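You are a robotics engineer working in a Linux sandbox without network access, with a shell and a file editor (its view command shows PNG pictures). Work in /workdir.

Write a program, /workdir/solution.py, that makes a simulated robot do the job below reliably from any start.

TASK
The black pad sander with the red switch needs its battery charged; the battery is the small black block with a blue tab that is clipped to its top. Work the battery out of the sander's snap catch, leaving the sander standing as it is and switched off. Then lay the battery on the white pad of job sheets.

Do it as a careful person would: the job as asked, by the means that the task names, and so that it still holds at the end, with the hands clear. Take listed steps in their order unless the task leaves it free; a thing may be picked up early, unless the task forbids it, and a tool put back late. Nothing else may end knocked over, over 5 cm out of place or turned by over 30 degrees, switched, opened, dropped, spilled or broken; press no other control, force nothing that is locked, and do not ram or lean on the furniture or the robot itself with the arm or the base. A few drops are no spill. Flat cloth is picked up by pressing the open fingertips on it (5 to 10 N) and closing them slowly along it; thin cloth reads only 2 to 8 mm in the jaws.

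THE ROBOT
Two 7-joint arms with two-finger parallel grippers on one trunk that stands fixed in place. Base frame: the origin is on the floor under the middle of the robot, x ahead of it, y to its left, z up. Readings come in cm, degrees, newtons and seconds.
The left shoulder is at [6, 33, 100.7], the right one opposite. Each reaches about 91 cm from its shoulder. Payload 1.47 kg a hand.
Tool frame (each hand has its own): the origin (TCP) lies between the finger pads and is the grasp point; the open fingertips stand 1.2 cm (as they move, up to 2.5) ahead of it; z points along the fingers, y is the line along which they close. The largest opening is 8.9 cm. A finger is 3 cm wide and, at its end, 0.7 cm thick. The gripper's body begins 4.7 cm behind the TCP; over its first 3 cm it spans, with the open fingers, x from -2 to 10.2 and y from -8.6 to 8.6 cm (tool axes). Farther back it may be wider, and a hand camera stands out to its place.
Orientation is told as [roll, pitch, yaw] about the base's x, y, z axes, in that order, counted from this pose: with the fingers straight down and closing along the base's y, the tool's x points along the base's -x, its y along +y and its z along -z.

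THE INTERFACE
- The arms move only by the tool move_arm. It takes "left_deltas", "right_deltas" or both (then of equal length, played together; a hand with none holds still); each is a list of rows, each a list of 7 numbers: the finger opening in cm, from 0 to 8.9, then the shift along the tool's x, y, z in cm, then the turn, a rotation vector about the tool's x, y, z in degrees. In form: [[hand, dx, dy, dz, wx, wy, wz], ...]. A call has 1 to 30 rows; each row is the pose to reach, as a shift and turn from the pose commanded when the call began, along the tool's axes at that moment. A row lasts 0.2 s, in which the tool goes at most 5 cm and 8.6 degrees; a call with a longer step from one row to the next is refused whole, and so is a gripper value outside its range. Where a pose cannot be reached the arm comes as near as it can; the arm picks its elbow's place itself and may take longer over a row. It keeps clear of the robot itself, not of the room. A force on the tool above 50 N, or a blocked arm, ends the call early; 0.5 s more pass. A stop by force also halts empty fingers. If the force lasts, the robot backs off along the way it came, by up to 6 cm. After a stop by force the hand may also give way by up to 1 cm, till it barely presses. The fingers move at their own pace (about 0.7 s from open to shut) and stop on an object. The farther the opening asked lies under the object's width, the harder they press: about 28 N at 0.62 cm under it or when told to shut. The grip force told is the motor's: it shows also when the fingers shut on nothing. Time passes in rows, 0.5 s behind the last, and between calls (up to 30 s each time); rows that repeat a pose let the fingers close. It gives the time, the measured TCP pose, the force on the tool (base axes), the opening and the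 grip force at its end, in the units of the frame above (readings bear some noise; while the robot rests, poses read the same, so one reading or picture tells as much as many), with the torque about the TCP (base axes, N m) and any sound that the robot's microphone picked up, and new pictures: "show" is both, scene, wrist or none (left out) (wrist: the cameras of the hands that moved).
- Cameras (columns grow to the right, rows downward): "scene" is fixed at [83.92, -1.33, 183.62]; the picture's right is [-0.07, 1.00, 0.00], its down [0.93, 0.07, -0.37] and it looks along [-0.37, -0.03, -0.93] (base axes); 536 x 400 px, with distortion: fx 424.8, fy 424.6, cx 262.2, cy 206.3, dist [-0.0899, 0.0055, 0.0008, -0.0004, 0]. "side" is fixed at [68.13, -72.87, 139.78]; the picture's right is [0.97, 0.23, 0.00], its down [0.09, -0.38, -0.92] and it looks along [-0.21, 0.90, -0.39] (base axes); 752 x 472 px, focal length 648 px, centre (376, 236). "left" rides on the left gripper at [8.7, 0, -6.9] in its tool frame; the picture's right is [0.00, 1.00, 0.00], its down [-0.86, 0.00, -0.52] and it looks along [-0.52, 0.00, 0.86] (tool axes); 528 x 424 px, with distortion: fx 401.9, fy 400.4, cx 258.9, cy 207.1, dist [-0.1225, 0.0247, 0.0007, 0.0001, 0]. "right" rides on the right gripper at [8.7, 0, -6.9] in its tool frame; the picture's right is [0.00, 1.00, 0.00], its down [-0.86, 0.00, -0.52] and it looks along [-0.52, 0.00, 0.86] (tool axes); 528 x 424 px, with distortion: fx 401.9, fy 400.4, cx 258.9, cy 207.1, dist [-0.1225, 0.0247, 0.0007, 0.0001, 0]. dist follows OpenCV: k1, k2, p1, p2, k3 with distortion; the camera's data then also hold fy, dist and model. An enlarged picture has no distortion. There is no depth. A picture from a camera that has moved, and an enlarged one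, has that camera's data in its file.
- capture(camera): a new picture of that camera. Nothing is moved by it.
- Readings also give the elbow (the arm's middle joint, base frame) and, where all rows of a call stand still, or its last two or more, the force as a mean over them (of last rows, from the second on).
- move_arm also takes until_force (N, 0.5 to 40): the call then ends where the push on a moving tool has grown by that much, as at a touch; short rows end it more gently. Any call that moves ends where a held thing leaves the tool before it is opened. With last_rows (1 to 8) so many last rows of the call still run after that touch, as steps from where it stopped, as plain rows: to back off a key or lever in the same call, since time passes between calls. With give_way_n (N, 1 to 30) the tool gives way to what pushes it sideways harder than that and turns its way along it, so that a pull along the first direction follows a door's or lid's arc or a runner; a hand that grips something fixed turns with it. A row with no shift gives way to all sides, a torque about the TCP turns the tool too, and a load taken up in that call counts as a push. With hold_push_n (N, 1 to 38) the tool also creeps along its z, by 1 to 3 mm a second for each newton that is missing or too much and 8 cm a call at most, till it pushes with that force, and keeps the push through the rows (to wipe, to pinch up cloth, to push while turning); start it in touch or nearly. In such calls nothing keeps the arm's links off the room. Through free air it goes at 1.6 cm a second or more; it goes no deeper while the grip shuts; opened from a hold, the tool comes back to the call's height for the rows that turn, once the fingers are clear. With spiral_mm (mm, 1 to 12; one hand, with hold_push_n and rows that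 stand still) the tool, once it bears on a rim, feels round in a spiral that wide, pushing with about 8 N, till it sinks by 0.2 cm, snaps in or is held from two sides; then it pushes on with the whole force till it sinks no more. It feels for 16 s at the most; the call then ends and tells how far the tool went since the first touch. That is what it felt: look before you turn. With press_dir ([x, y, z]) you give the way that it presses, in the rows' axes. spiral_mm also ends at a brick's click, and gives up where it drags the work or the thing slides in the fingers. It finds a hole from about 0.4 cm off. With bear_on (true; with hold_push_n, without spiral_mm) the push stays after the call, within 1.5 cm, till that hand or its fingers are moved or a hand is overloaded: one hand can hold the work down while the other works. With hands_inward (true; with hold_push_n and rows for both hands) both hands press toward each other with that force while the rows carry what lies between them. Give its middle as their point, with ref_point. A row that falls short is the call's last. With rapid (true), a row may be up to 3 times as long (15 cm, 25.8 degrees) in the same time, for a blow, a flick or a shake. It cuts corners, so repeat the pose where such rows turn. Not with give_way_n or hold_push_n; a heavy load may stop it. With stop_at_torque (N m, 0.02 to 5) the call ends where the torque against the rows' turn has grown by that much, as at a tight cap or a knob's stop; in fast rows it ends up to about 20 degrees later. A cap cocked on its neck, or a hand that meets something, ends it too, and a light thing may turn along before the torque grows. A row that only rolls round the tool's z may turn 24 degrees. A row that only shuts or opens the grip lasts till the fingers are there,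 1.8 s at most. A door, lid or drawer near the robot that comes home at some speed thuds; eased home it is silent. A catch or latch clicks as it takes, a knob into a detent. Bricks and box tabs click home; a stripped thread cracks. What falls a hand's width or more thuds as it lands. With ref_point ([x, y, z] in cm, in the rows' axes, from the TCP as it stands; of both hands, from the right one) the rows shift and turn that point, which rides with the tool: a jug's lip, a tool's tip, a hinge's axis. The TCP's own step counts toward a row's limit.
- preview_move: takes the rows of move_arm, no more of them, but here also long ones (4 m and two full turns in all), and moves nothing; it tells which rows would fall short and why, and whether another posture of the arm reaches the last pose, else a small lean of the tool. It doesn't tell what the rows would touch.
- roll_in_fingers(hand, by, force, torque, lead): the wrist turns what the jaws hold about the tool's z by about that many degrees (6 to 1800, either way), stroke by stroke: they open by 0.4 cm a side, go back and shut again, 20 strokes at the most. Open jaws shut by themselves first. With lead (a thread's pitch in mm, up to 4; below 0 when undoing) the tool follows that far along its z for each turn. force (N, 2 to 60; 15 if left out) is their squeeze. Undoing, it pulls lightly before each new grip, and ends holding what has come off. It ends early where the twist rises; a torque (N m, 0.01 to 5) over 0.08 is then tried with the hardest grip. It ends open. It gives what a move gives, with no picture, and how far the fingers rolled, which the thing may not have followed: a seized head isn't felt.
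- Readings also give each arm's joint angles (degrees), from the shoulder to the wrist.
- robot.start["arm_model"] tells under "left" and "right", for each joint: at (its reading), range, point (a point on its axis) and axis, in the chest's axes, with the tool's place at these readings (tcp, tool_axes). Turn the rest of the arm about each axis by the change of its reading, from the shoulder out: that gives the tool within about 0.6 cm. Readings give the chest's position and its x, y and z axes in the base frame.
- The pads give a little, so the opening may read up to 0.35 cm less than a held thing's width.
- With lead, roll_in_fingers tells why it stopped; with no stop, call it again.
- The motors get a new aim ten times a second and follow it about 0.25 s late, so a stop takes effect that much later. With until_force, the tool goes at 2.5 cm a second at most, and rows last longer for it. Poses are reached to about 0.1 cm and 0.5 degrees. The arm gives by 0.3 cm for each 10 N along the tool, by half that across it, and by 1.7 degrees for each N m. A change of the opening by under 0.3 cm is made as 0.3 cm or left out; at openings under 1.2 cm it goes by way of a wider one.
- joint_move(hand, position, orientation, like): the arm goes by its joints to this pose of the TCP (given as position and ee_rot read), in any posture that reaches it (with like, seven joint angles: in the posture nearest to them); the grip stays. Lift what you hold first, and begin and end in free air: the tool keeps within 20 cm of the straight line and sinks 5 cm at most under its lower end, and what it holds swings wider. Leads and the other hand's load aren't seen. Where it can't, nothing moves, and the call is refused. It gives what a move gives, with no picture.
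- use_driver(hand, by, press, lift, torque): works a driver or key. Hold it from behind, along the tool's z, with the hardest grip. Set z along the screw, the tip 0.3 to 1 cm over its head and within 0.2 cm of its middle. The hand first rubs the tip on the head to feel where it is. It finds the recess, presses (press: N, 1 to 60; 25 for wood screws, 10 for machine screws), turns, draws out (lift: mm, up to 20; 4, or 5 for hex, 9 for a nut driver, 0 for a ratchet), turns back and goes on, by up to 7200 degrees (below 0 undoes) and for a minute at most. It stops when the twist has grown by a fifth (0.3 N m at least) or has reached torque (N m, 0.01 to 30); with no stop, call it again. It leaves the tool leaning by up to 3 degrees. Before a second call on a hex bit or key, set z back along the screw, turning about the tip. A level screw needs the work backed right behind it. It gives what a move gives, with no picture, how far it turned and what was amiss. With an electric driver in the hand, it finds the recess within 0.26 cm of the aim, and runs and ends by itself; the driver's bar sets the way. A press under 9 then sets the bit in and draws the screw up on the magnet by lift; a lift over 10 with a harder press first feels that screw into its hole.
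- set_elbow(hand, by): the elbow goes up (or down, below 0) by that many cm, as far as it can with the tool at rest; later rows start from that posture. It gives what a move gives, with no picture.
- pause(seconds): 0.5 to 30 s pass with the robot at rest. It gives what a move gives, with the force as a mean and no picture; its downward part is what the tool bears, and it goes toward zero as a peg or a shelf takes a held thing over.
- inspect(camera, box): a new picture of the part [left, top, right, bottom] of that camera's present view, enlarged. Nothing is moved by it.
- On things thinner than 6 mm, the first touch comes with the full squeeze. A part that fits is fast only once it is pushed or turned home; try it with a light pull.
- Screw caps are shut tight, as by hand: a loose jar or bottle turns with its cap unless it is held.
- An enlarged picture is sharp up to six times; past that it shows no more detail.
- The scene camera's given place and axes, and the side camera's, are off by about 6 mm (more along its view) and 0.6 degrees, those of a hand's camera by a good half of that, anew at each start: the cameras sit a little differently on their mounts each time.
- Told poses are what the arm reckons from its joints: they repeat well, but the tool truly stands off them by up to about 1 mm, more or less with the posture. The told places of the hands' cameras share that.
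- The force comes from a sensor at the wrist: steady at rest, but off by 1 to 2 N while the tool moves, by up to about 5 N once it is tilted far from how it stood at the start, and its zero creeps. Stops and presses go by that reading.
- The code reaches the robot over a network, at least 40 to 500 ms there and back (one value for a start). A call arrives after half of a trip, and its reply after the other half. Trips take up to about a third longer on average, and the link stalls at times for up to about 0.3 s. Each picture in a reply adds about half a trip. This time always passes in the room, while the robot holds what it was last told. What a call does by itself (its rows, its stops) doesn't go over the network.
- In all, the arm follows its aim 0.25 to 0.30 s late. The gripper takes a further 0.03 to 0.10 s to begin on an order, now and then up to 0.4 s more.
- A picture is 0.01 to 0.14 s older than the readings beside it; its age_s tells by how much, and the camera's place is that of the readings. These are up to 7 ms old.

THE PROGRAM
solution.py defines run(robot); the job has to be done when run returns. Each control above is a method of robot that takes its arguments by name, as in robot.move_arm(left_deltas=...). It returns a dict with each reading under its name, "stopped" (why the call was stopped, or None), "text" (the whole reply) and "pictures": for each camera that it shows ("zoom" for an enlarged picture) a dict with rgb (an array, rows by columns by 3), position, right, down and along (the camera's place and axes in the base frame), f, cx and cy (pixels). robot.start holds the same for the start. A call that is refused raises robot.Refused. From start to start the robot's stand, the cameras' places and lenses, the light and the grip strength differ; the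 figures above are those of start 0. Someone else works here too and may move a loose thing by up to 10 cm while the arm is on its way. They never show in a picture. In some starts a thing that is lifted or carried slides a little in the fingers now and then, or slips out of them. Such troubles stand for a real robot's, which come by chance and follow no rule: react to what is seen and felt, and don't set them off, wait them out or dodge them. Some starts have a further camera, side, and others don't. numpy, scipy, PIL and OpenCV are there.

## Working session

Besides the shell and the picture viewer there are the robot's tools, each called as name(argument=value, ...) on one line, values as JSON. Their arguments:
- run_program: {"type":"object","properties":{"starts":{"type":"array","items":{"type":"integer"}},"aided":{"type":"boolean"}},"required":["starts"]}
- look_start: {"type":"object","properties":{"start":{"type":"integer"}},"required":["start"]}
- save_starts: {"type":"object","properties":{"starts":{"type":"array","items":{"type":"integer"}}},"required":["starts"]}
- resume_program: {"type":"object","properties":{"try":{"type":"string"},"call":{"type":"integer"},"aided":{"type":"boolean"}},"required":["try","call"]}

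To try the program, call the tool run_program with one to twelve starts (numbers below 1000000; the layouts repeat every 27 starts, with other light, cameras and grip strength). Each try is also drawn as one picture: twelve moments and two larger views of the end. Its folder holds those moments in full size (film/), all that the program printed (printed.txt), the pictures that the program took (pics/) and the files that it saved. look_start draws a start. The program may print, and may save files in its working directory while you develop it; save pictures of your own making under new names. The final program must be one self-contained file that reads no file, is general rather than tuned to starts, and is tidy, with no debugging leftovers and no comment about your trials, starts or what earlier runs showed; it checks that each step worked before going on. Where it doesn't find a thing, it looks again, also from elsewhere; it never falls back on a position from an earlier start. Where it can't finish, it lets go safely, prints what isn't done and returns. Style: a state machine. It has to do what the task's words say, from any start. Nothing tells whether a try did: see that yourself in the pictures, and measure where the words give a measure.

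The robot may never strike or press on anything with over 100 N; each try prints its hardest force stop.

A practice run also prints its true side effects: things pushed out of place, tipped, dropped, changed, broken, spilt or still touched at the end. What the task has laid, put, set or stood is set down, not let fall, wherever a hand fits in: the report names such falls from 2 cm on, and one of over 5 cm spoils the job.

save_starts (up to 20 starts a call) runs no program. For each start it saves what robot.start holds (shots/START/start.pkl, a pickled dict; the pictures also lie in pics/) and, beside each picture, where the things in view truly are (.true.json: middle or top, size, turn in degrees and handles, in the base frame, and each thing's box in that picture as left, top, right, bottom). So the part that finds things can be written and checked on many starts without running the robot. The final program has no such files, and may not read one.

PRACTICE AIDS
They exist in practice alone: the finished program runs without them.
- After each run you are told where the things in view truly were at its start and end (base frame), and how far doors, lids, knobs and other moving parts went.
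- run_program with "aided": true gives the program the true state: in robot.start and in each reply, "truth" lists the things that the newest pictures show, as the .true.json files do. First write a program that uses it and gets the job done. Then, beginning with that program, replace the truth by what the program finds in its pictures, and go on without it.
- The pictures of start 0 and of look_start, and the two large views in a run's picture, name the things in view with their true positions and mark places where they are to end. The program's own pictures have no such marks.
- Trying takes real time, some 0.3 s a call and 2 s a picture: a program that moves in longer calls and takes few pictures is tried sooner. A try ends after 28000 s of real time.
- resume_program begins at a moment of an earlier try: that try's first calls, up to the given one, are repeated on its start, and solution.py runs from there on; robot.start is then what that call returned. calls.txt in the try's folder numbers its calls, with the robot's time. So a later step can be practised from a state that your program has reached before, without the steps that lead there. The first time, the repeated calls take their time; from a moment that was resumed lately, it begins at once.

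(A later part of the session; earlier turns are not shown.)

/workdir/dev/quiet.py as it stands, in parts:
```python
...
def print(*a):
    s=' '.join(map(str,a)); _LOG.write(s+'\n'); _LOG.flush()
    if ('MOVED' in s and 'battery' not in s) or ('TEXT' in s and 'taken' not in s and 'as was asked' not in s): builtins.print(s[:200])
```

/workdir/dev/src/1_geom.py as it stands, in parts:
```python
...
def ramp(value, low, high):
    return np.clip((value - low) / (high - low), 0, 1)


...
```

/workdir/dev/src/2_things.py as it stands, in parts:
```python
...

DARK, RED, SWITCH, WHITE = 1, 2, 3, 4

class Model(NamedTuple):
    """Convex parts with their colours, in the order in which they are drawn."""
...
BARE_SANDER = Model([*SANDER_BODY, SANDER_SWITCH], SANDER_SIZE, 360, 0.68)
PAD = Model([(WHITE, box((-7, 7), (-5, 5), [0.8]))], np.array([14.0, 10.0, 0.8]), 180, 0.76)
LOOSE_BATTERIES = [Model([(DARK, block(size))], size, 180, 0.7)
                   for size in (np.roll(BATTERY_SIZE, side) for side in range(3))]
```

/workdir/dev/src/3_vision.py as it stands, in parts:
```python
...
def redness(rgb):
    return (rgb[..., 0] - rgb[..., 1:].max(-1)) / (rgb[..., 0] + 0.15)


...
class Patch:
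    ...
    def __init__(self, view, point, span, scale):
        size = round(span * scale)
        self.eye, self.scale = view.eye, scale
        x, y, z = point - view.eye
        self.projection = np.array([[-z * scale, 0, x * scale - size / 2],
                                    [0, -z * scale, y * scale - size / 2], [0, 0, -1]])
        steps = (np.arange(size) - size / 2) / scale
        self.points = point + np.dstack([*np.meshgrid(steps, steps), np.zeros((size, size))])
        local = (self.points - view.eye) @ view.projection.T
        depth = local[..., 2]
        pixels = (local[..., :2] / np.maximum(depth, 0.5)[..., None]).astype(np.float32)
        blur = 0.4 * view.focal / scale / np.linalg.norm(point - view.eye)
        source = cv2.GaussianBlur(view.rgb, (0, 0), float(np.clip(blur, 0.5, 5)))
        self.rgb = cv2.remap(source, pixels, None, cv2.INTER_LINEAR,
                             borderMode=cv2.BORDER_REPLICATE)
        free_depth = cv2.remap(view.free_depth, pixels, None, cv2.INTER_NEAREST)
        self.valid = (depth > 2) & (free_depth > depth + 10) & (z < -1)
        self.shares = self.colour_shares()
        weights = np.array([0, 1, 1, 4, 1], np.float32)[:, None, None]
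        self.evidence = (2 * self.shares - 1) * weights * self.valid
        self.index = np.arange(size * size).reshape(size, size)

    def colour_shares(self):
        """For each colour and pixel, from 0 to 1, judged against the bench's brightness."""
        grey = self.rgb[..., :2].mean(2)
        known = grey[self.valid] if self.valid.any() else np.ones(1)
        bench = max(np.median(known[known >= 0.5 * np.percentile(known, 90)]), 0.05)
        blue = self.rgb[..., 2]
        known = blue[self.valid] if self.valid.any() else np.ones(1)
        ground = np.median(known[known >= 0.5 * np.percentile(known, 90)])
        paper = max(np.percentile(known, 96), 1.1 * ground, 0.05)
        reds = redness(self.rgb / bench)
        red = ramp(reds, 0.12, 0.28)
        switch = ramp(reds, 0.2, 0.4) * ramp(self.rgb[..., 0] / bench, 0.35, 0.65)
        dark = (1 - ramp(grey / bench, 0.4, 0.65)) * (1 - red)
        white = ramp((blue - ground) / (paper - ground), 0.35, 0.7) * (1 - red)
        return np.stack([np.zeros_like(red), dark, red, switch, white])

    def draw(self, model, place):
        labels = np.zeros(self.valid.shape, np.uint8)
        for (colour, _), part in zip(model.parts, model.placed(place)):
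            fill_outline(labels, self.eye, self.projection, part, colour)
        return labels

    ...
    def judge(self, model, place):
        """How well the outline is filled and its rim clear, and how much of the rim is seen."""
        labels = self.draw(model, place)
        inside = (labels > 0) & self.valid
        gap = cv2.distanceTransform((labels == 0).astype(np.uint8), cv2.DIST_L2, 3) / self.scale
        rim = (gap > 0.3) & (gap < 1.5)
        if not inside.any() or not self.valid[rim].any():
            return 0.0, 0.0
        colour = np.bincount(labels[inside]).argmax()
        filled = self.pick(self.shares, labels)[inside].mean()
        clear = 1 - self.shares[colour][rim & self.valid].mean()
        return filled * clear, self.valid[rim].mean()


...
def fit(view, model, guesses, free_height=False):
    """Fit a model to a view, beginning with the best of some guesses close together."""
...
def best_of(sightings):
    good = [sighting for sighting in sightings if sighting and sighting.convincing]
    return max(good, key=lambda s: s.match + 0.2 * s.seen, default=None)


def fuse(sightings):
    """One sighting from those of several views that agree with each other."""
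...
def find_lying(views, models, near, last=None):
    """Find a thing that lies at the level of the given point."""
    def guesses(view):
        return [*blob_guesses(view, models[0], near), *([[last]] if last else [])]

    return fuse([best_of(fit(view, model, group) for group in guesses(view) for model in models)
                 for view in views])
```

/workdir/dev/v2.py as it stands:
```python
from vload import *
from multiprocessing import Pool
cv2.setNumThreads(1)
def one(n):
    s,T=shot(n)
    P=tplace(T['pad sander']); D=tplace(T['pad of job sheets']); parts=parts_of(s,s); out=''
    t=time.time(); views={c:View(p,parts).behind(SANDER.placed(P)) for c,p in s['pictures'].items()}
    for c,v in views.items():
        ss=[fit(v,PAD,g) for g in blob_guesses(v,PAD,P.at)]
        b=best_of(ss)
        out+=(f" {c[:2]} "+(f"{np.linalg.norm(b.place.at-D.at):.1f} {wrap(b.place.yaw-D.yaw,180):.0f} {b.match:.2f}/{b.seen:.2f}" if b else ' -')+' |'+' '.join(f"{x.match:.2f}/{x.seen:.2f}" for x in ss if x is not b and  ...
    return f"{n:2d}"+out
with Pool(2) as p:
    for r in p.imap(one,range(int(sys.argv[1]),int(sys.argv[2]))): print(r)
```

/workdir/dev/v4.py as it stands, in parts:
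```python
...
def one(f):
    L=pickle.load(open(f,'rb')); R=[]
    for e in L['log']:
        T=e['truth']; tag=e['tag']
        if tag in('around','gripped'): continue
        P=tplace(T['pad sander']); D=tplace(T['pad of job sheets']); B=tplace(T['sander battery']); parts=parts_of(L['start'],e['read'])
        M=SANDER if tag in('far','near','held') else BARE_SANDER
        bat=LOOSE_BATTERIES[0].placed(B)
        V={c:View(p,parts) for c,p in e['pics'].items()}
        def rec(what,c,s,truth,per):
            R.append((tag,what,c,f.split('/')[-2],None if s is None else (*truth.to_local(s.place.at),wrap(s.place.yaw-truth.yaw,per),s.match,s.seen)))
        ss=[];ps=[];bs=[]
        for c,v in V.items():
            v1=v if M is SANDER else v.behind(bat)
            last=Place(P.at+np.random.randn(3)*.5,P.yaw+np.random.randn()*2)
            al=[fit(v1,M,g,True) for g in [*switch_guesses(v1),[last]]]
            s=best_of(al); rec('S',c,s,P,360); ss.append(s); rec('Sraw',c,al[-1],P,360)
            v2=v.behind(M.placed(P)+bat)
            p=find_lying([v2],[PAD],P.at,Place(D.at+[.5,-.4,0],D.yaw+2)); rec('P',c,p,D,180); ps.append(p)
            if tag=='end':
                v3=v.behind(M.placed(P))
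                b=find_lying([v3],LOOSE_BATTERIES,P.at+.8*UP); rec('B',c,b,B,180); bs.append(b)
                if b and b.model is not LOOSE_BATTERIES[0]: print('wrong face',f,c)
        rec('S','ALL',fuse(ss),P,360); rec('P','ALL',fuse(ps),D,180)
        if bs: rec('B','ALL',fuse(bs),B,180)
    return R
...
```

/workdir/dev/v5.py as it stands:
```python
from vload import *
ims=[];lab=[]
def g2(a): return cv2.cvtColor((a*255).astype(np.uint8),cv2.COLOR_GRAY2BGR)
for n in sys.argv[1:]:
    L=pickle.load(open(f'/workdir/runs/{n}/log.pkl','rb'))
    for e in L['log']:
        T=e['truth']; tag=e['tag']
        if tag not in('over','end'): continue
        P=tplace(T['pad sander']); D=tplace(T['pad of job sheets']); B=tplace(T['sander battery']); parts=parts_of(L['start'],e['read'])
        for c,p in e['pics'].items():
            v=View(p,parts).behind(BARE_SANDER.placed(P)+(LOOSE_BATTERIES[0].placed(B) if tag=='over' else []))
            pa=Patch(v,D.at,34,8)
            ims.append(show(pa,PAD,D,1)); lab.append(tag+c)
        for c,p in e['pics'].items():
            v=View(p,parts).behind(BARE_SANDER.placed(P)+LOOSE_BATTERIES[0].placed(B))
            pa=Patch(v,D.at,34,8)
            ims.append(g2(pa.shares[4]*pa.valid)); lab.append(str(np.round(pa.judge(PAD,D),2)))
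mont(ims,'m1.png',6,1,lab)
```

View /workdir/dev/m1.png

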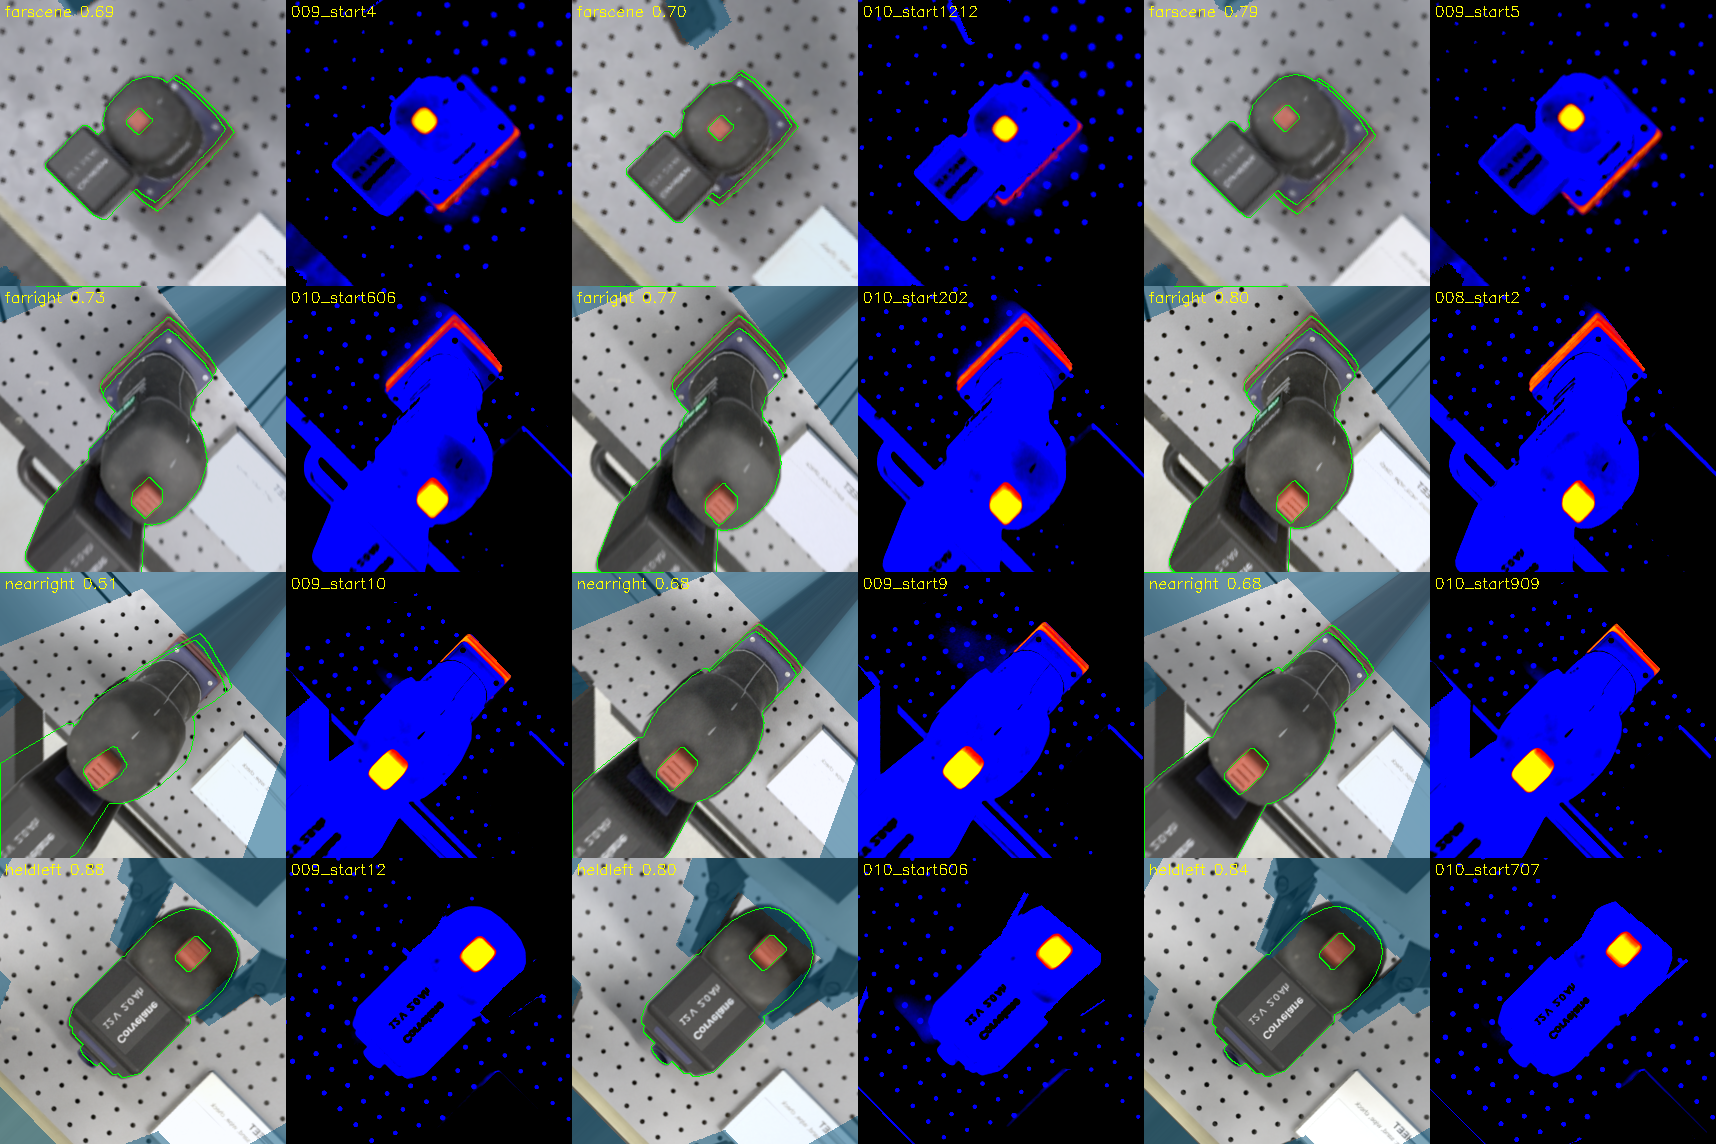

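```bash
cd /workdir/dev && python3 - <<'E'
s=open('src/3_vision.py').read()
a=s.index('    def colour_shares'); b=s.index('    def draw')
s=s[:a]+'''    def colour_shares(self):
        """From 0 to 1, how much each pixel has of each colour; lettering and holes are dropped."""
        speck = cv2.getStructuringElement(cv2.MORPH_ELLIPSE, (2 * round(0.4 * self.scale) + 1,) * 2)
        grey = cv2.morphologyEx(self.rgb[..., :2].mean(2), cv2.MORPH_OPEN, speck)
        known = grey[self.valid] if self.valid.any() else np.ones(1)
        bench = max(np.median(known[known >= 0.5 * np.percentile(known, 90)]), 0.05)
        reds = redness(self.rgb / bench)
        red = ramp(reds, 0.12, 0.28)
        switch = ramp(reds, 0.2, 0.4) * ramp(self.rgb[..., 0] / bench, 0.35, 0.65)
        dark = (1 - ramp(cv2.morphologyEx(grey, cv2.MORPH_CLOSE, speck) / bench, 0.4, 0.65))
        # White goes by the near surroundings, so that soft shadows don't matter.
        light = cv2.morphologyEx(np.maximum(self.rgb[..., 2], 0.5 * bench), cv2.MORPH_CLOSE, speck)
        total, count = (cv2.GaussianBlur(np.float32(layer * self.valid), (0, 0), 9)
                        for layer in (light, 1))
        white = ramp(light * count / (total + 1e-6), 0.98, 1.04)
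        none = np.zeros_like(red)
        return np.stack([none, dark * (1 - red), red, switch, white, none])

'''+s[b:]
s=s.replace("np.array([0, 1, 1, 4, 1], np.float32)","np.array([0, 1, 1, 4, 1, 0], np.float32)")
s=s.replace("inside = (labels > 0) & self.valid","inside = (labels > 0) & (labels != ANY) & self.valid")
s=s.replace('''    return fuse([best_of(fit(view, model, group) for group in guesses(view) for model in models)
                 for view in views])''','''    return fuse([best_of(fit(view, model, group) for group in groups)
                 for view, groups in zip(views, map(guesses, views)) for model in models])''')
open('src/3_vision.py','w').write(s)
s=open('src/2_things.py').read()
s=s.replace("DARK, RED, SWITCH, WHITE = 1, 2, 3, 4","DARK, RED, SWITCH, WHITE, ANY = range(1, 6)")
s=s.replace("PAD = Model([(WHITE, box((-7, 7), (-5, 5), [0.8]))], np.array([14.0, 10.0, 0.8]), 180, 0.76)","PAD = Model([(WHITE, box((-7, 7), (-5, 5), [0.8])), (ANY, box((-6, 6), (-4, 4), [0.8]))],\n            np.array([14.0, 10.0, 0.8]), 180, 0.76)")
open('src/2_things.py','w').write(s)
s=open('v4.py').read()
s=s.replace('''                b=find_lying([v3],LOOSE_BATTERIES,P.at+.8*UP); rec('B',c,b,B,180); bs.append(b)
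                if b and b.model is not LOOSE_BATTERIES[0]: print('wrong face',f,c)
''','''                b=find_lying([v3],LOOSE_BATTERIES[:1],P.at+.8*UP); rec('B',c,b,B,180); bs.append(v3)
''').replace("if bs: rec('B','ALL',fuse(bs),B,180)","""if bs:
            b=find_lying(bs,LOOSE_BATTERIES,P.at+.8*UP); rec('B','ALL',b,B,180)
            if b and b.model is not LOOSE_BATTERIES[0]: print('wrong face',f)""").replace("rec('Sraw',c,al[-1],P,360)","")
s=s.replace("if tag in('around','gripped')","if tag in('around','gripped','pulled')")
open('v4.py','w').write(s)
E
python3 v5.py 008_start0 009_start6; python3 v4.py; python3 v2.py 0 27
```

```text
B end scene        27/27 mean [0.09 0.11 0.   0.75] sd [0.73 0.72 0.   2.36] max [1.88 1.64 0.   6.48] min m/s [0.76 0.75]
B end left         27/27 mean [0.19 0.1  0.   0.66] sd [0.33 0.18 0.   3.46] max [0.76 0.47 0.   8.56] min m/s [0.78 1.  ]
B end right        27/27 mean [ 0.17 -0.19 -0.    6.14] sd [0.32 0.52 0.   3.2 ] max [ 0.81  1.51  0.   11.  ] min m/s [0.76 0.97]
B end ALL          27/27 mean [ 0.16  0.04 -0.19 -4.19] sd [ 0.23  0.17  0.53 24.11] max [ 0.46  0.52  1.85 89.74] min m/s [0.76 0.77]
P far scene        25/27 mean [-0.15  0.05  0.    0.01] sd [0.7  0.75 0.   0.47] max [1.54 1.84 0.   1.  ] min m/s [0.78 0.94]
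P far left         20/27 mean [-0.54  0.06  0.    0.82] sd [0.31 0.24 0.   1.25] max [1.27 0.55 0.   2.96] min m/s [0.77 0.56]
P far right         9/27 mean [ 0.18 -0.01  0.    0.04] sd [0.28 0.12 0.   0.59] max [0.69 0.24 0.   1.04] min m/s [0.76 0.67]
P far ALL          25/27 mean [-0.21 -0.01  0.11  0.42] sd [0.5  0.43 0.36 0.72] max [1.25 1.15 0.95 2.03] min m/s [0.78 0.94]
P near scene       25/27 mean [-0.15  0.06 -0.   -0.17] sd [0.7  0.73 0.   0.6 ] max [1.51 1.75 0.   1.52] min m/s [0.79 0.93]
P near left         0/27
P near right        3/27 mean [-0.44  0.   -0.   -5.15] sd [0.07 0.15 0.   1.21] max [0.52 0.2  0.   6.  ] min m/s [0.8  0.56]
P near ALL         26/27 mean [-0.19  0.07  0.03 -0.68] sd [0.67 0.72 0.1  1.56] max [1.51 1.75 0.45 6.  ] min m/s [0.79 0.56]
P held left         0/27
P held right        0/27
P held ALL          0/27
P over scene       16/27 mean [-0.25 -0.25 -0.   -0.67] sd [0.74 0.52 0.   0.71] max [1.62 1.31 0.   2.  ] min m/s [0.87 0.56]
P over left         0/27
P over right        0/27
P over ALL         16/27 mean [-0.25 -0.25 -0.   -0.67] sd [0.74 0.52 0.   0.71] max [1.62 1.31 0.   2.  ] min m/s [0.87 0.56]
P end scene        22/27 mean [-0.17  0.02 -0.   -0.24] sd [0.69 0.55 0.   0.72] max [1.48 1.17 0.   2.  ] min m/s [0.78 0.73]
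P end left         22/27 mean [-0.12  0.12  0.    0.15] sd [0.19 0.24 0.   0.34] max [0.47 0.55 0.   0.96] min m/s [0.77 1.  ]
P end right         1/27 mean [ 0.16 -0.11  0.    1.04] sd [0. 0. 0. 0.] max [0.16 0.11 0.   1.04] min m/s [0.76 0.68]
P end ALL          25/27 mean [-0.09  0.04  0.08  0.13] sd [0.45 0.24 0.2  0.37] max [1.48 0.6  0.47 0.96] min m/s [0.78 0.73]
S far scene        27/27 mean [ 0.04 -0.14 -0.98 -0.49] sd [0.82 0.62 1.04 0.65] max [2.19 1.38 2.82 2.  ] min m/s [0.74 0.9 ]
S far left         27/27 mean [ 0.15  0.1  -0.05 -0.3 ] sd [0.28 0.19 0.38 0.69] max [0.64 0.54 0.94 1.54] min m/s [0.94 1.  ]
S far right        27/27 mean [-0.37  0.36 -0.38  0.46] sd [0.27 0.27 0.36 0.44] max [0.93 1.02 1.22 1.13] min m/s [0.75 0.86]
S far ALL          27/27 mean [0.   0.1  0.09 0.01] sd [0.22 0.16 0.28 0.42] max [0.56 0.61 0.66 0.81] min m/s [0.74 0.9 ]
S near scene       23/27 mean [ 0.04 -0.11 -0.91 -0.21] sd [0.74 0.61 0.89 0.98] max [1.69 1.65 2.96 2.22] min m/s [0.73 0.57]
S near left        27/27 mean [ 0.1   0.08 -0.   -0.01] sd [0.26 0.19 0.32 0.46] max [0.67 0.42 0.78 0.96] min m/s [0.91 1.  ]
S near right       26/27 mean [-0.12 -0.01 -0.01  1.4 ] sd [0.31 0.23 0.3  0.64] max [0.8  0.44 0.74 2.48] min m/s [0.68 0.87]
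S near ALL         27/27 mean [0.   0.04 0.12 0.64] sd [0.23 0.15 0.25 0.31] max [0.55 0.37 0.52 1.2 ] min m/s [0.73 0.57]
S held left        17/27 mean [ 0.13  0.11 -0.18  0.08] sd [0.29 0.21 0.27 0.51] max [0.69 0.46 0.78 1.25] min m/s [0.86 0.55]
S held right        0/27
S held ALL         17/27 mean [ 0.13  0.11 -0.18  0.08] sd [0.29 0.21 0.27 0.51] max [0.69 0.46 0.78 1.25] min m/s [0.86 0.55]
S over scene       27/27 mean [ 0.06 -0.12 -1.06 -0.69] sd [0.84 0.65 1.11 0.85] max [2.33 1.46 3.71 3.13] min m/s [0.68 0.89]
S over left         0/27
S over right       27/27 mean [-0.27  0.23 -0.22  0.45] sd [0.28 0.25 0.3  0.69] max [0.81 0.73 1.03 1.96] min m/s [0.75 0.85]
S over ALL         27/27 mean [-0.1   0.11 -0.02  0.23] sd [0.3  0.29 0.41 0.63] max [0.57 0.97 0.93 1.34] min m/s [0.68 0.89]
S end scene        27/27 mean [ 0.08 -0.12 -1.15 -0.69] sd [0.81 0.67 1.01 0.74] max [2.13 1.63 3.01 2.31] min m/s [0.73 0.89]
S end left          1/27 mean [   5.21   -7.12  -13.58 -136.44] sd [0. 0. 0. 0.] max [  5.21   7.12  13.58 136.44] min m/s [0.71 0.58]
S end right        27/27 mean [-0.28  0.24 -0.23  0.36] sd [0.28 0.26 0.33 0.64] max [0.87 0.8  0.95 1.61] min m/s [0.76 0.85]
S end ALL          27/27 mean [-0.1   0.11 -0.03  0.16] sd [0.3  0.3  0.41 0.58] max [0.57 1.03 0.85 1.27] min m/s [0.73 0.89]
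 0 sc 0.3 -0 0.79/1.00 |0.69/0.62          ri  - |0.66/0.44 0.60/0.75              le 0.5 1 0.82/1.00 |                    si  - |                                
 1 sc 0.3 -1 0.84/0.96 |0.53/0.42          ri  - |0.59/0.77                        le 0.4 0 0.84/0.99 |0.53/0.66 0.56/0.67 si  - |                                
 2 sc 0.8 1 0.80/1.00 |0.52/0.75           ri  - |0.63/0.50                        le 0.9 0 0.82/1.00 |0.59/0.46           si 0.7 -1 0.78/0.98 |                  
 3 sc  - |0.73/1.00                        ri  - |0.65/0.47 0.59/0.88              le 0.1 0 0.85/1.00 |0.52/0.65           si  - |                                
 4 sc  - |0.59/0.63 0.73/1.00              ri  - |0.59/0.80                        le 0.5 0 0.90/1.00 |0.59/0.57           si  - |0.57/0.99 0.57/0.55             
 5 sc 0.5 -0 0.88/1.00 |                   ri  - |0.51/1.00                        le 0.4 0 0.87/1.00 |0.53/0.55           si  - |0.63/0.50                       
 6 sc 0.7 0 0.82/1.00 |                    ri  - |0.57/0.75                        le 0.3 0 0.84/1.00 |0.53/0.69           si  - |0.54/0.58 0.51/0.73 0.52/0.73   
 7 sc 0.4 0 0.82/1.00 |0.71/0.65           ri  - |0.53/0.74                        le  - |0.55/0.59                        si  - |0.51/0.86                       
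 8 sc  - |0.63/0.57 0.58/0.50 0.59/0.59    ri  - |0.53/0.70                        le 0.8 0 0.87/1.00 |                    si  - |                                
 9 sc 1.1 -0 0.80/1.00 |                   ri  - |                                 le 0.3 -0 0.91/1.00 |                   si  - |0.63/0.50 0.52/0.90             
10 sc 1.4 -1 0.87/1.00 |0.57/0.53 0.66/0.72 ri  - |                                 le 0.7 0 0.83/1.00 |                    si  - |0.74/0.47 0.51/0.64             
11 sc 1.1 -1 0.85/0.93 |0.51/0.53          ri  - |0.61/0.80                        le  - |0.75/1.00                        si  - |                                
12 sc  - |0.58/0.86                        ri  - |                                 le  - |                                 si  - |0.50/0.79 0.61/0.69             
13 sc 0.8 1 0.85/1.00 |0.62/0.68           ri  - |0.56/0.77                        le 0.8 0 0.91/0.98 |0.51/0.67           si  - |0.59/0.50                       
14 sc 1.0 -1 0.80/1.00 |                   ri  - |                                 le 0.8 0 0.77/1.00 |0.54/0.58           si  - |0.53/0.67                       
15 sc 0.9 0 0.83/1.00 |0.52/0.69           ri  - |0.60/0.54 0.53/0.64              le 0.5 0 0.88/0.94 |0.65/0.59           si  - |0.58/0.54 0.54/0.71             
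16 sc  - |                                 ri  - |                                 le 0.5 0 0.81/1.00 |                    si  - |0.55/0.79                       
17 sc 1.1 0 0.77/1.00 |0.51/0.65 0.52/0.73 ri  - |0.62/0.77                        le 0.3 0 0.77/1.00 |0.50/0.94           si  - |0.63/0.65                       
18 sc 1.0 1 0.84/1.00 |0.60/0.66 0.72/0.44 ri  - |0.54/0.83                        le  - |0.50/1.00                        si  - |0.59/0.66                       
19 sc  - |                                 ri  - |0.50/0.93                        le 0.6 1 0.77/1.00 |                    si  - |0.66/0.62                       
20 sc  - |                                 ri  - |                                 le 1.1 0 0.91/1.00 |0.54/0.50 0.53/0.62 si  - |                                
21 sc  - |0.72/1.00 0.56/0.66              ri  - |0.52/0.83                        le 0.3 0 0.90/0.95 |0.57/0.41           si  - |0.59/0.42                       
22 sc 0.2 0 0.79/1.00 |0.59/0.68           ri  - |0.51/0.79                        le 0.6 0 0.79/1.00 |                    si  - |0.60/0.53                       
23 sc  - |0.60/0.88                        ri  - |                                 le  - |0.74/1.00                        si  - |0.51/0.49                       
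24 sc 0.8 -0 0.82/1.00 |0.51/0.68 0.51/0.68 ri  - |                                 le  - |0.68/1.00 0.57/0.68              si  - |0.60/0.53                       
25 sc 0.8 -1 0.85/0.99 |                   ri  - |                                 le 0.3 0 0.90/0.98 |0.53/0.63           si  - |                                
26 sc 0.8 -1 0.82/1.00 |0.55/0.65 0.59/0.85 ri  - |                                 le 0.2 0 0.84/1.00 |                    si  - |0.58/0.72                       
```

View /workdir/dev/m1.png

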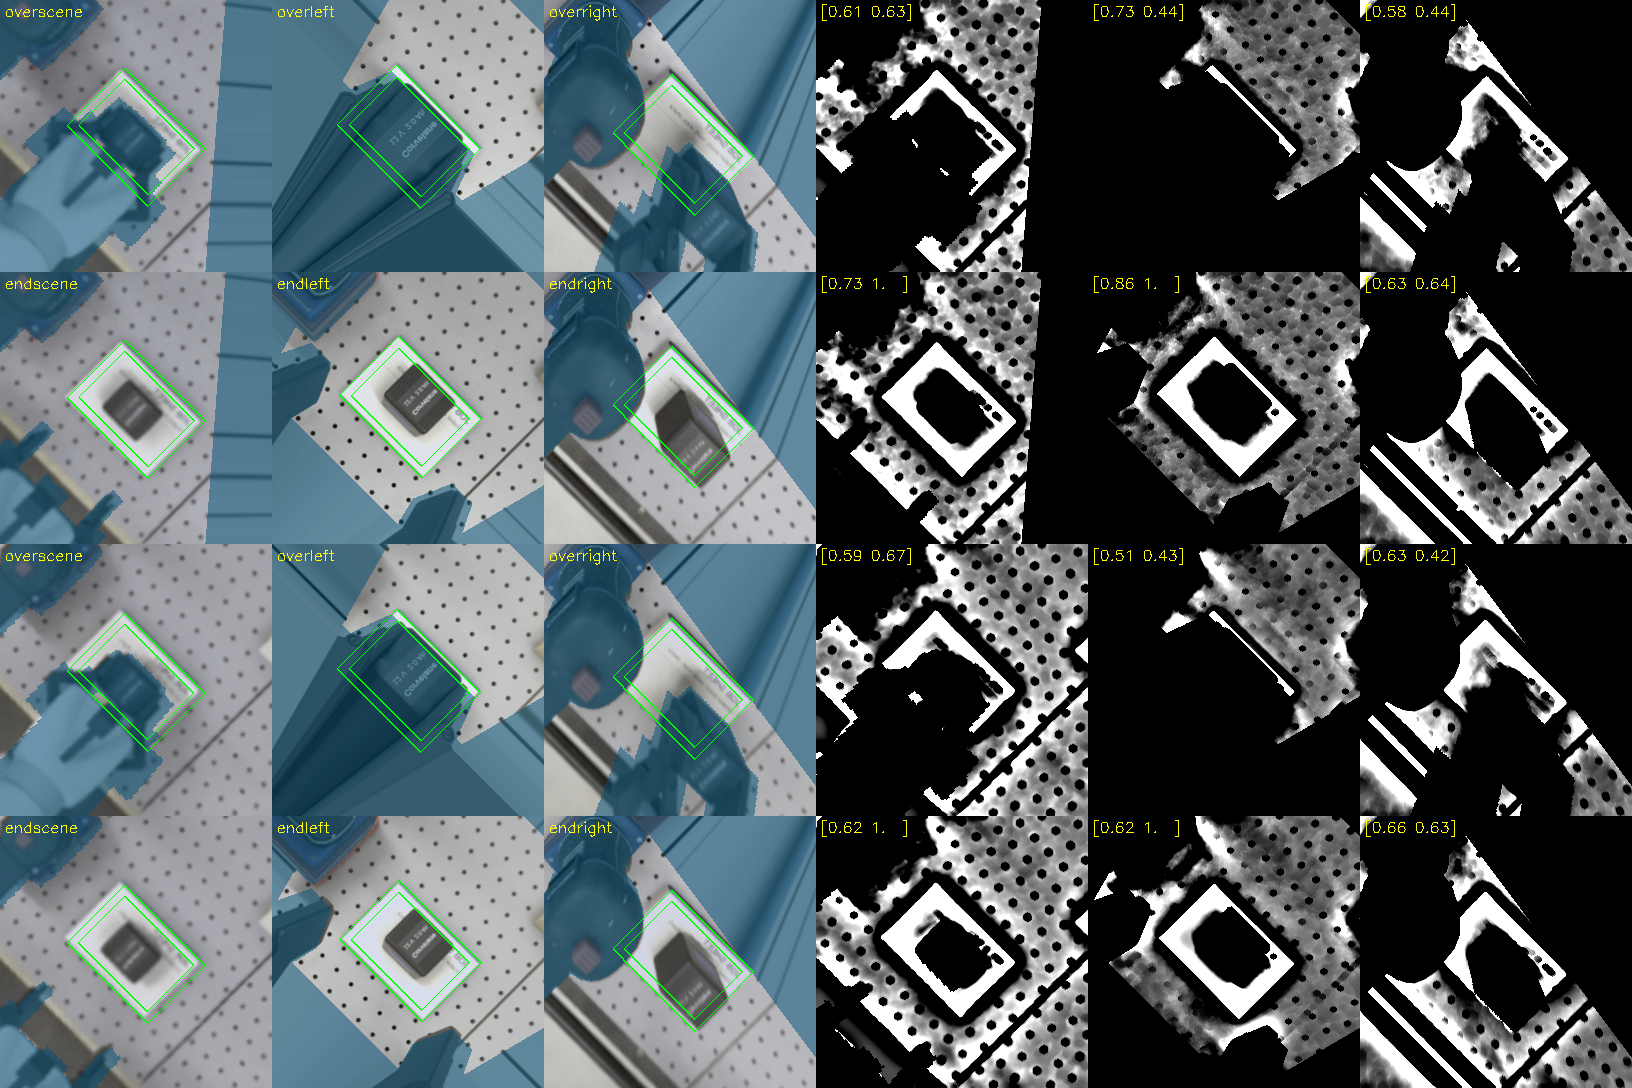

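```bash
cd /workdir/dev && python3 - <<'E'
s=open('src/3_vision.py').read()
a=s.index('    def colour_shares'); b=s.index('    def draw')
s=s[:a]+'''    def filtered(self, layer, operation, width):
        size = 2 * round(width / 2 * self.scale) + 1
        disc = cv2.getStructuringElement(cv2.MORPH_ELLIPSE, (size, size))
        return cv2.morphologyEx(layer, operation, disc)

    def levels(self, layer):
        """The brightness of the bench, and that of the lightest thing on it."""
        known = layer[self.valid] if self.valid.any() else np.ones(1)
        bench = max(np.median(known[known >= 0.5 * np.percentile(known, 90)]), 0.05)
        return bench, max(np.percentile(known, 96), 1.1 * bench)

    def colour_shares(self):
        """From 0 to 1, how much each pixel has of each colour; lettering and holes are dropped."""
        grey = self.filtered(self.rgb[..., :2].mean(2), cv2.MORPH_OPEN, 0.8)
        bench, _ = self.levels(grey)
        reds = redness(self.rgb / bench)
        red = ramp(reds, 0.12, 0.28)
        switch = ramp(reds, 0.2, 0.4) * ramp(self.rgb[..., 0] / bench, 0.35, 0.65)
        dark = 1 - ramp(self.filtered(grey, cv2.MORPH_CLOSE, 0.8) / bench, 0.4, 0.65)
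        blue = self.filtered(self.rgb[..., 2], cv2.MORPH_CLOSE, 1.3)
        bench, paper = self.levels(blue)
        around = self.filtered(np.where(blue > 0.5 * bench, blue, bench), cv2.MORPH_ERODE, 3.0)
        white = np.maximum(ramp(blue, 0.65 * bench + 0.35 * paper, 0.3 * bench + 0.7 * paper),
                           ramp(blue / around, 1.15, 1.25) * ramp(blue / bench, 0.9, 1.0))
        none = np.zeros_like(red)
        return np.stack([none, dark * (1 - red), red, switch, white, none])

'''+s[b:]
open('src/3_vision.py','w').write(s)
E
python3 v5.py 008_start0 009_start6; python3 v4.py | grep ^P; python3 v2.py 0 27
```

```text
P far scene        27/27 mean [-0.08 -0.11 -0.    0.08] sd [0.71 0.77 0.   0.61] max [1.51 1.75 0.   1.04] min m/s [0.81 0.94]
P far left         17/27 mean [-0.48 -0.05 -0.    0.32] sd [0.34 0.18 0.   0.76] max [1.22 0.3  0.   2.  ] min m/s [0.77 0.59]
P far right        17/27 mean [ 0.18 -0.08  0.   -0.5 ] sd [0.28 0.25 0.   0.49] max [0.69 0.69 0.   1.04] min m/s [0.77 0.61]
P far ALL          27/27 mean [-0.18 -0.13  0.04 -0.06] sd [0.47 0.34 0.44 0.44] max [1.26 0.75 1.24 0.96] min m/s [0.81 0.94]
P near scene       27/27 mean [-0.09 -0.09 -0.   -0.03] sd [0.7  0.76 0.   0.75] max [1.59 1.75 0.   2.  ] min m/s [0.82 0.93]
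P near left         0/27
P near right        1/27 mean [-0.73  0.02  0.   -2.  ] sd [0. 0. 0. 0.] max [0.73 0.02 0.   2.  ] min m/s [0.83 0.56]
P near ALL         27/27 mean [-0.1  -0.07  0.02 -0.08] sd [0.69 0.76 0.08 0.79] max [1.59 1.75 0.41 2.  ] min m/s [0.82 0.93]
P held left         0/27
P held right        0/27
P held ALL          0/27
P over scene       21/27 mean [-0.11 -0.57  0.   -0.04] sd [0.72 0.62 0.   1.7 ] max [1.74 1.66 0.   4.56] min m/s [0.83 0.56]
P over left         0/27
P over right        0/27
P over ALL         21/27 mean [-0.11 -0.57  0.   -0.04] sd [0.72 0.62 0.   1.7 ] max [1.74 1.66 0.   4.56] min m/s [0.83 0.56]
P end scene        26/27 mean [-0.09 -0.06 -0.    0.04] sd [0.73 0.71 0.   0.68] max [1.48 1.61 0.   1.52] min m/s [0.79 0.74]
P end left         25/27 mean [-0.11  0.19 -0.    0.21] sd [0.2  0.25 0.   0.39] max [0.52 0.59 0.   0.96] min m/s [0.76 1.  ]
P end right         2/27 mean [ 0.55 -0.07  0.    1.  ] sd [0. 0. 0. 1.] max [0.55 0.07 0.   2.  ] min m/s [0.77 0.6 ]
P end ALL          26/27 mean [-0.14  0.09  0.15  0.19] sd [0.34 0.24 0.27 0.38] max [1.48 0.56 0.77 1.2 ] min m/s [0.79 0.74]
 0 sc 0.3 -0 0.85/1.00 |0.54/0.61          ri  - |0.69/0.44 0.55/0.69              le 0.3 -1 0.87/1.00 |0.60/0.49 0.51/0.47 si  - |                                
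 1 sc 0.3 0 0.90/0.96 |                    ri  - |0.57/0.75                        le 0.4 0 0.89/0.99 |0.52/0.62           si  - |                                
 2 sc 1.0 0 0.88/1.00 |                    ri  - |0.62/0.53                        le 1.1 0 0.88/1.00 |0.63/0.42 0.84/0.42 si 0.6 -1 0.85/0.97 |                  
 3 sc 1.4 -0 0.79/1.00 |0.54/0.44          ri  - |0.57/0.57 0.62/0.47 0.51/0.46    le 0.2 0 0.91/1.00 |                    si  - |                                
 4 sc 0.3 0 0.81/1.00 |                    ri  - |                                 le 0.4 0 0.94/1.00 |0.51/0.45           si  - |                                
 5 sc 0.5 0 0.91/1.00 |                    ri  - |                                 le 0.2 0 0.90/1.00 |0.51/0.48           si  - |0.54/0.47                       
 6 sc 0.8 0 0.88/1.00 |                    ri  - |0.57/0.47 0.54/0.45              le 0.3 0 0.88/1.00 |                    si  - |                                
 7 sc 0.4 0 0.90/1.00 |0.54/0.66           ri  - |0.58/0.60                        le 0.8 0 0.84/0.88 |                    si  - |                                
 8 sc 0.6 1 0.90/1.00 |0.52/0.58           ri  - |0.64/0.42                        le 0.8 0 0.91/1.00 |                    si  - |                                
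 9 sc 1.1 -1 0.88/1.00 |                   ri  - |                                 le 0.2 0 0.94/1.00 |                    si  - |                                
10 sc 1.4 1 0.91/1.00 |0.64/0.73           ri  - |                                 le 0.7 0 0.86/1.00 |                    si  - |0.51/0.65                       
11 sc 1.0 -1 0.91/0.93 |                   ri  - |                                 le 0.7 1 0.82/1.00 |                    si  - |                                
12 sc 0.4 -0 0.84/1.00 |0.54/0.92          ri  - |0.56/0.54                        le 1.4 0 0.96/0.97 |                    si  - |0.56/1.00 0.52/0.84             
13 sc 0.8 -0 0.93/1.00 |0.60/0.67          ri  - |                                 le 0.7 0 0.96/0.99 |0.52/0.43           si  - |0.58/0.40 0.56/0.79             
14 sc 1.1 0 0.83/1.00 |                    ri  - |                                 le 0.8 0 0.82/1.00 |                    si  - |                                
15 sc 0.8 0 0.89/1.00 |0.59/0.88 0.55/0.44 ri  - |                                 le 0.5 0 0.94/0.94 |                    si  - |0.56/0.73 0.55/0.51             
16 sc 1.1 -1 0.86/1.00 |                   ri  - |                                 le 0.5 0 0.86/1.00 |                    si  - |0.54/0.75                       
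17 sc 0.9 0 0.82/1.00 |0.63/0.69           ri  - |                                 le  - |                                 si  - |0.75/0.58 0.74/0.67             
18 sc 1.0 1 0.88/1.00 |                    ri  - |                                 le  - |0.52/1.00                        si  - |0.61/0.66                       
19 sc 1.5 -1 0.85/1.00 |                   ri  - |                                 le 0.7 -1 0.85/1.00 |                   si 1.2 5 0.79/0.61 |                   
20 sc 0.8 1 0.86/1.00 |                    ri  - |0.54/0.45 0.66/0.45 0.87/0.47    le 1.0 1 0.94/1.00 |                    si  - |                                
21 sc 1.0 2 0.78/1.00 |0.56/0.68           ri  - |                                 le 0.2 0 0.90/0.95 |                    si  - |                                
22 sc 0.2 0 0.85/1.00 |0.71/0.67 0.50/0.69 ri  - |                                 le 0.7 0 0.83/1.00 |                    si 0.3 -0 0.86/0.95 |0.51/1.00 0.51/0.48
23 sc 1.3 0 0.88/1.00 |                    ri  - |0.95/0.47                        le 1.0 0 0.80/1.00 |                    si  - |                                
24 sc 0.8 -0 0.88/1.00 |0.53/0.45          ri  - |                                 le  - |0.75/1.00                        si  - |                                
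25 sc 0.8 -1 0.89/0.99 |                   ri  - |                                 le 0.3 0 0.94/0.98 |0.50/0.63           si  - |0.57/0.62                       
26 sc 0.6 0 0.90/1.00 |0.67/0.41 0.60/0.83 ri  - |                                 le 0.4 0 0.90/1.00 |0.56/0.44           si  - |0.56/0.71 0.50/1.00             
```

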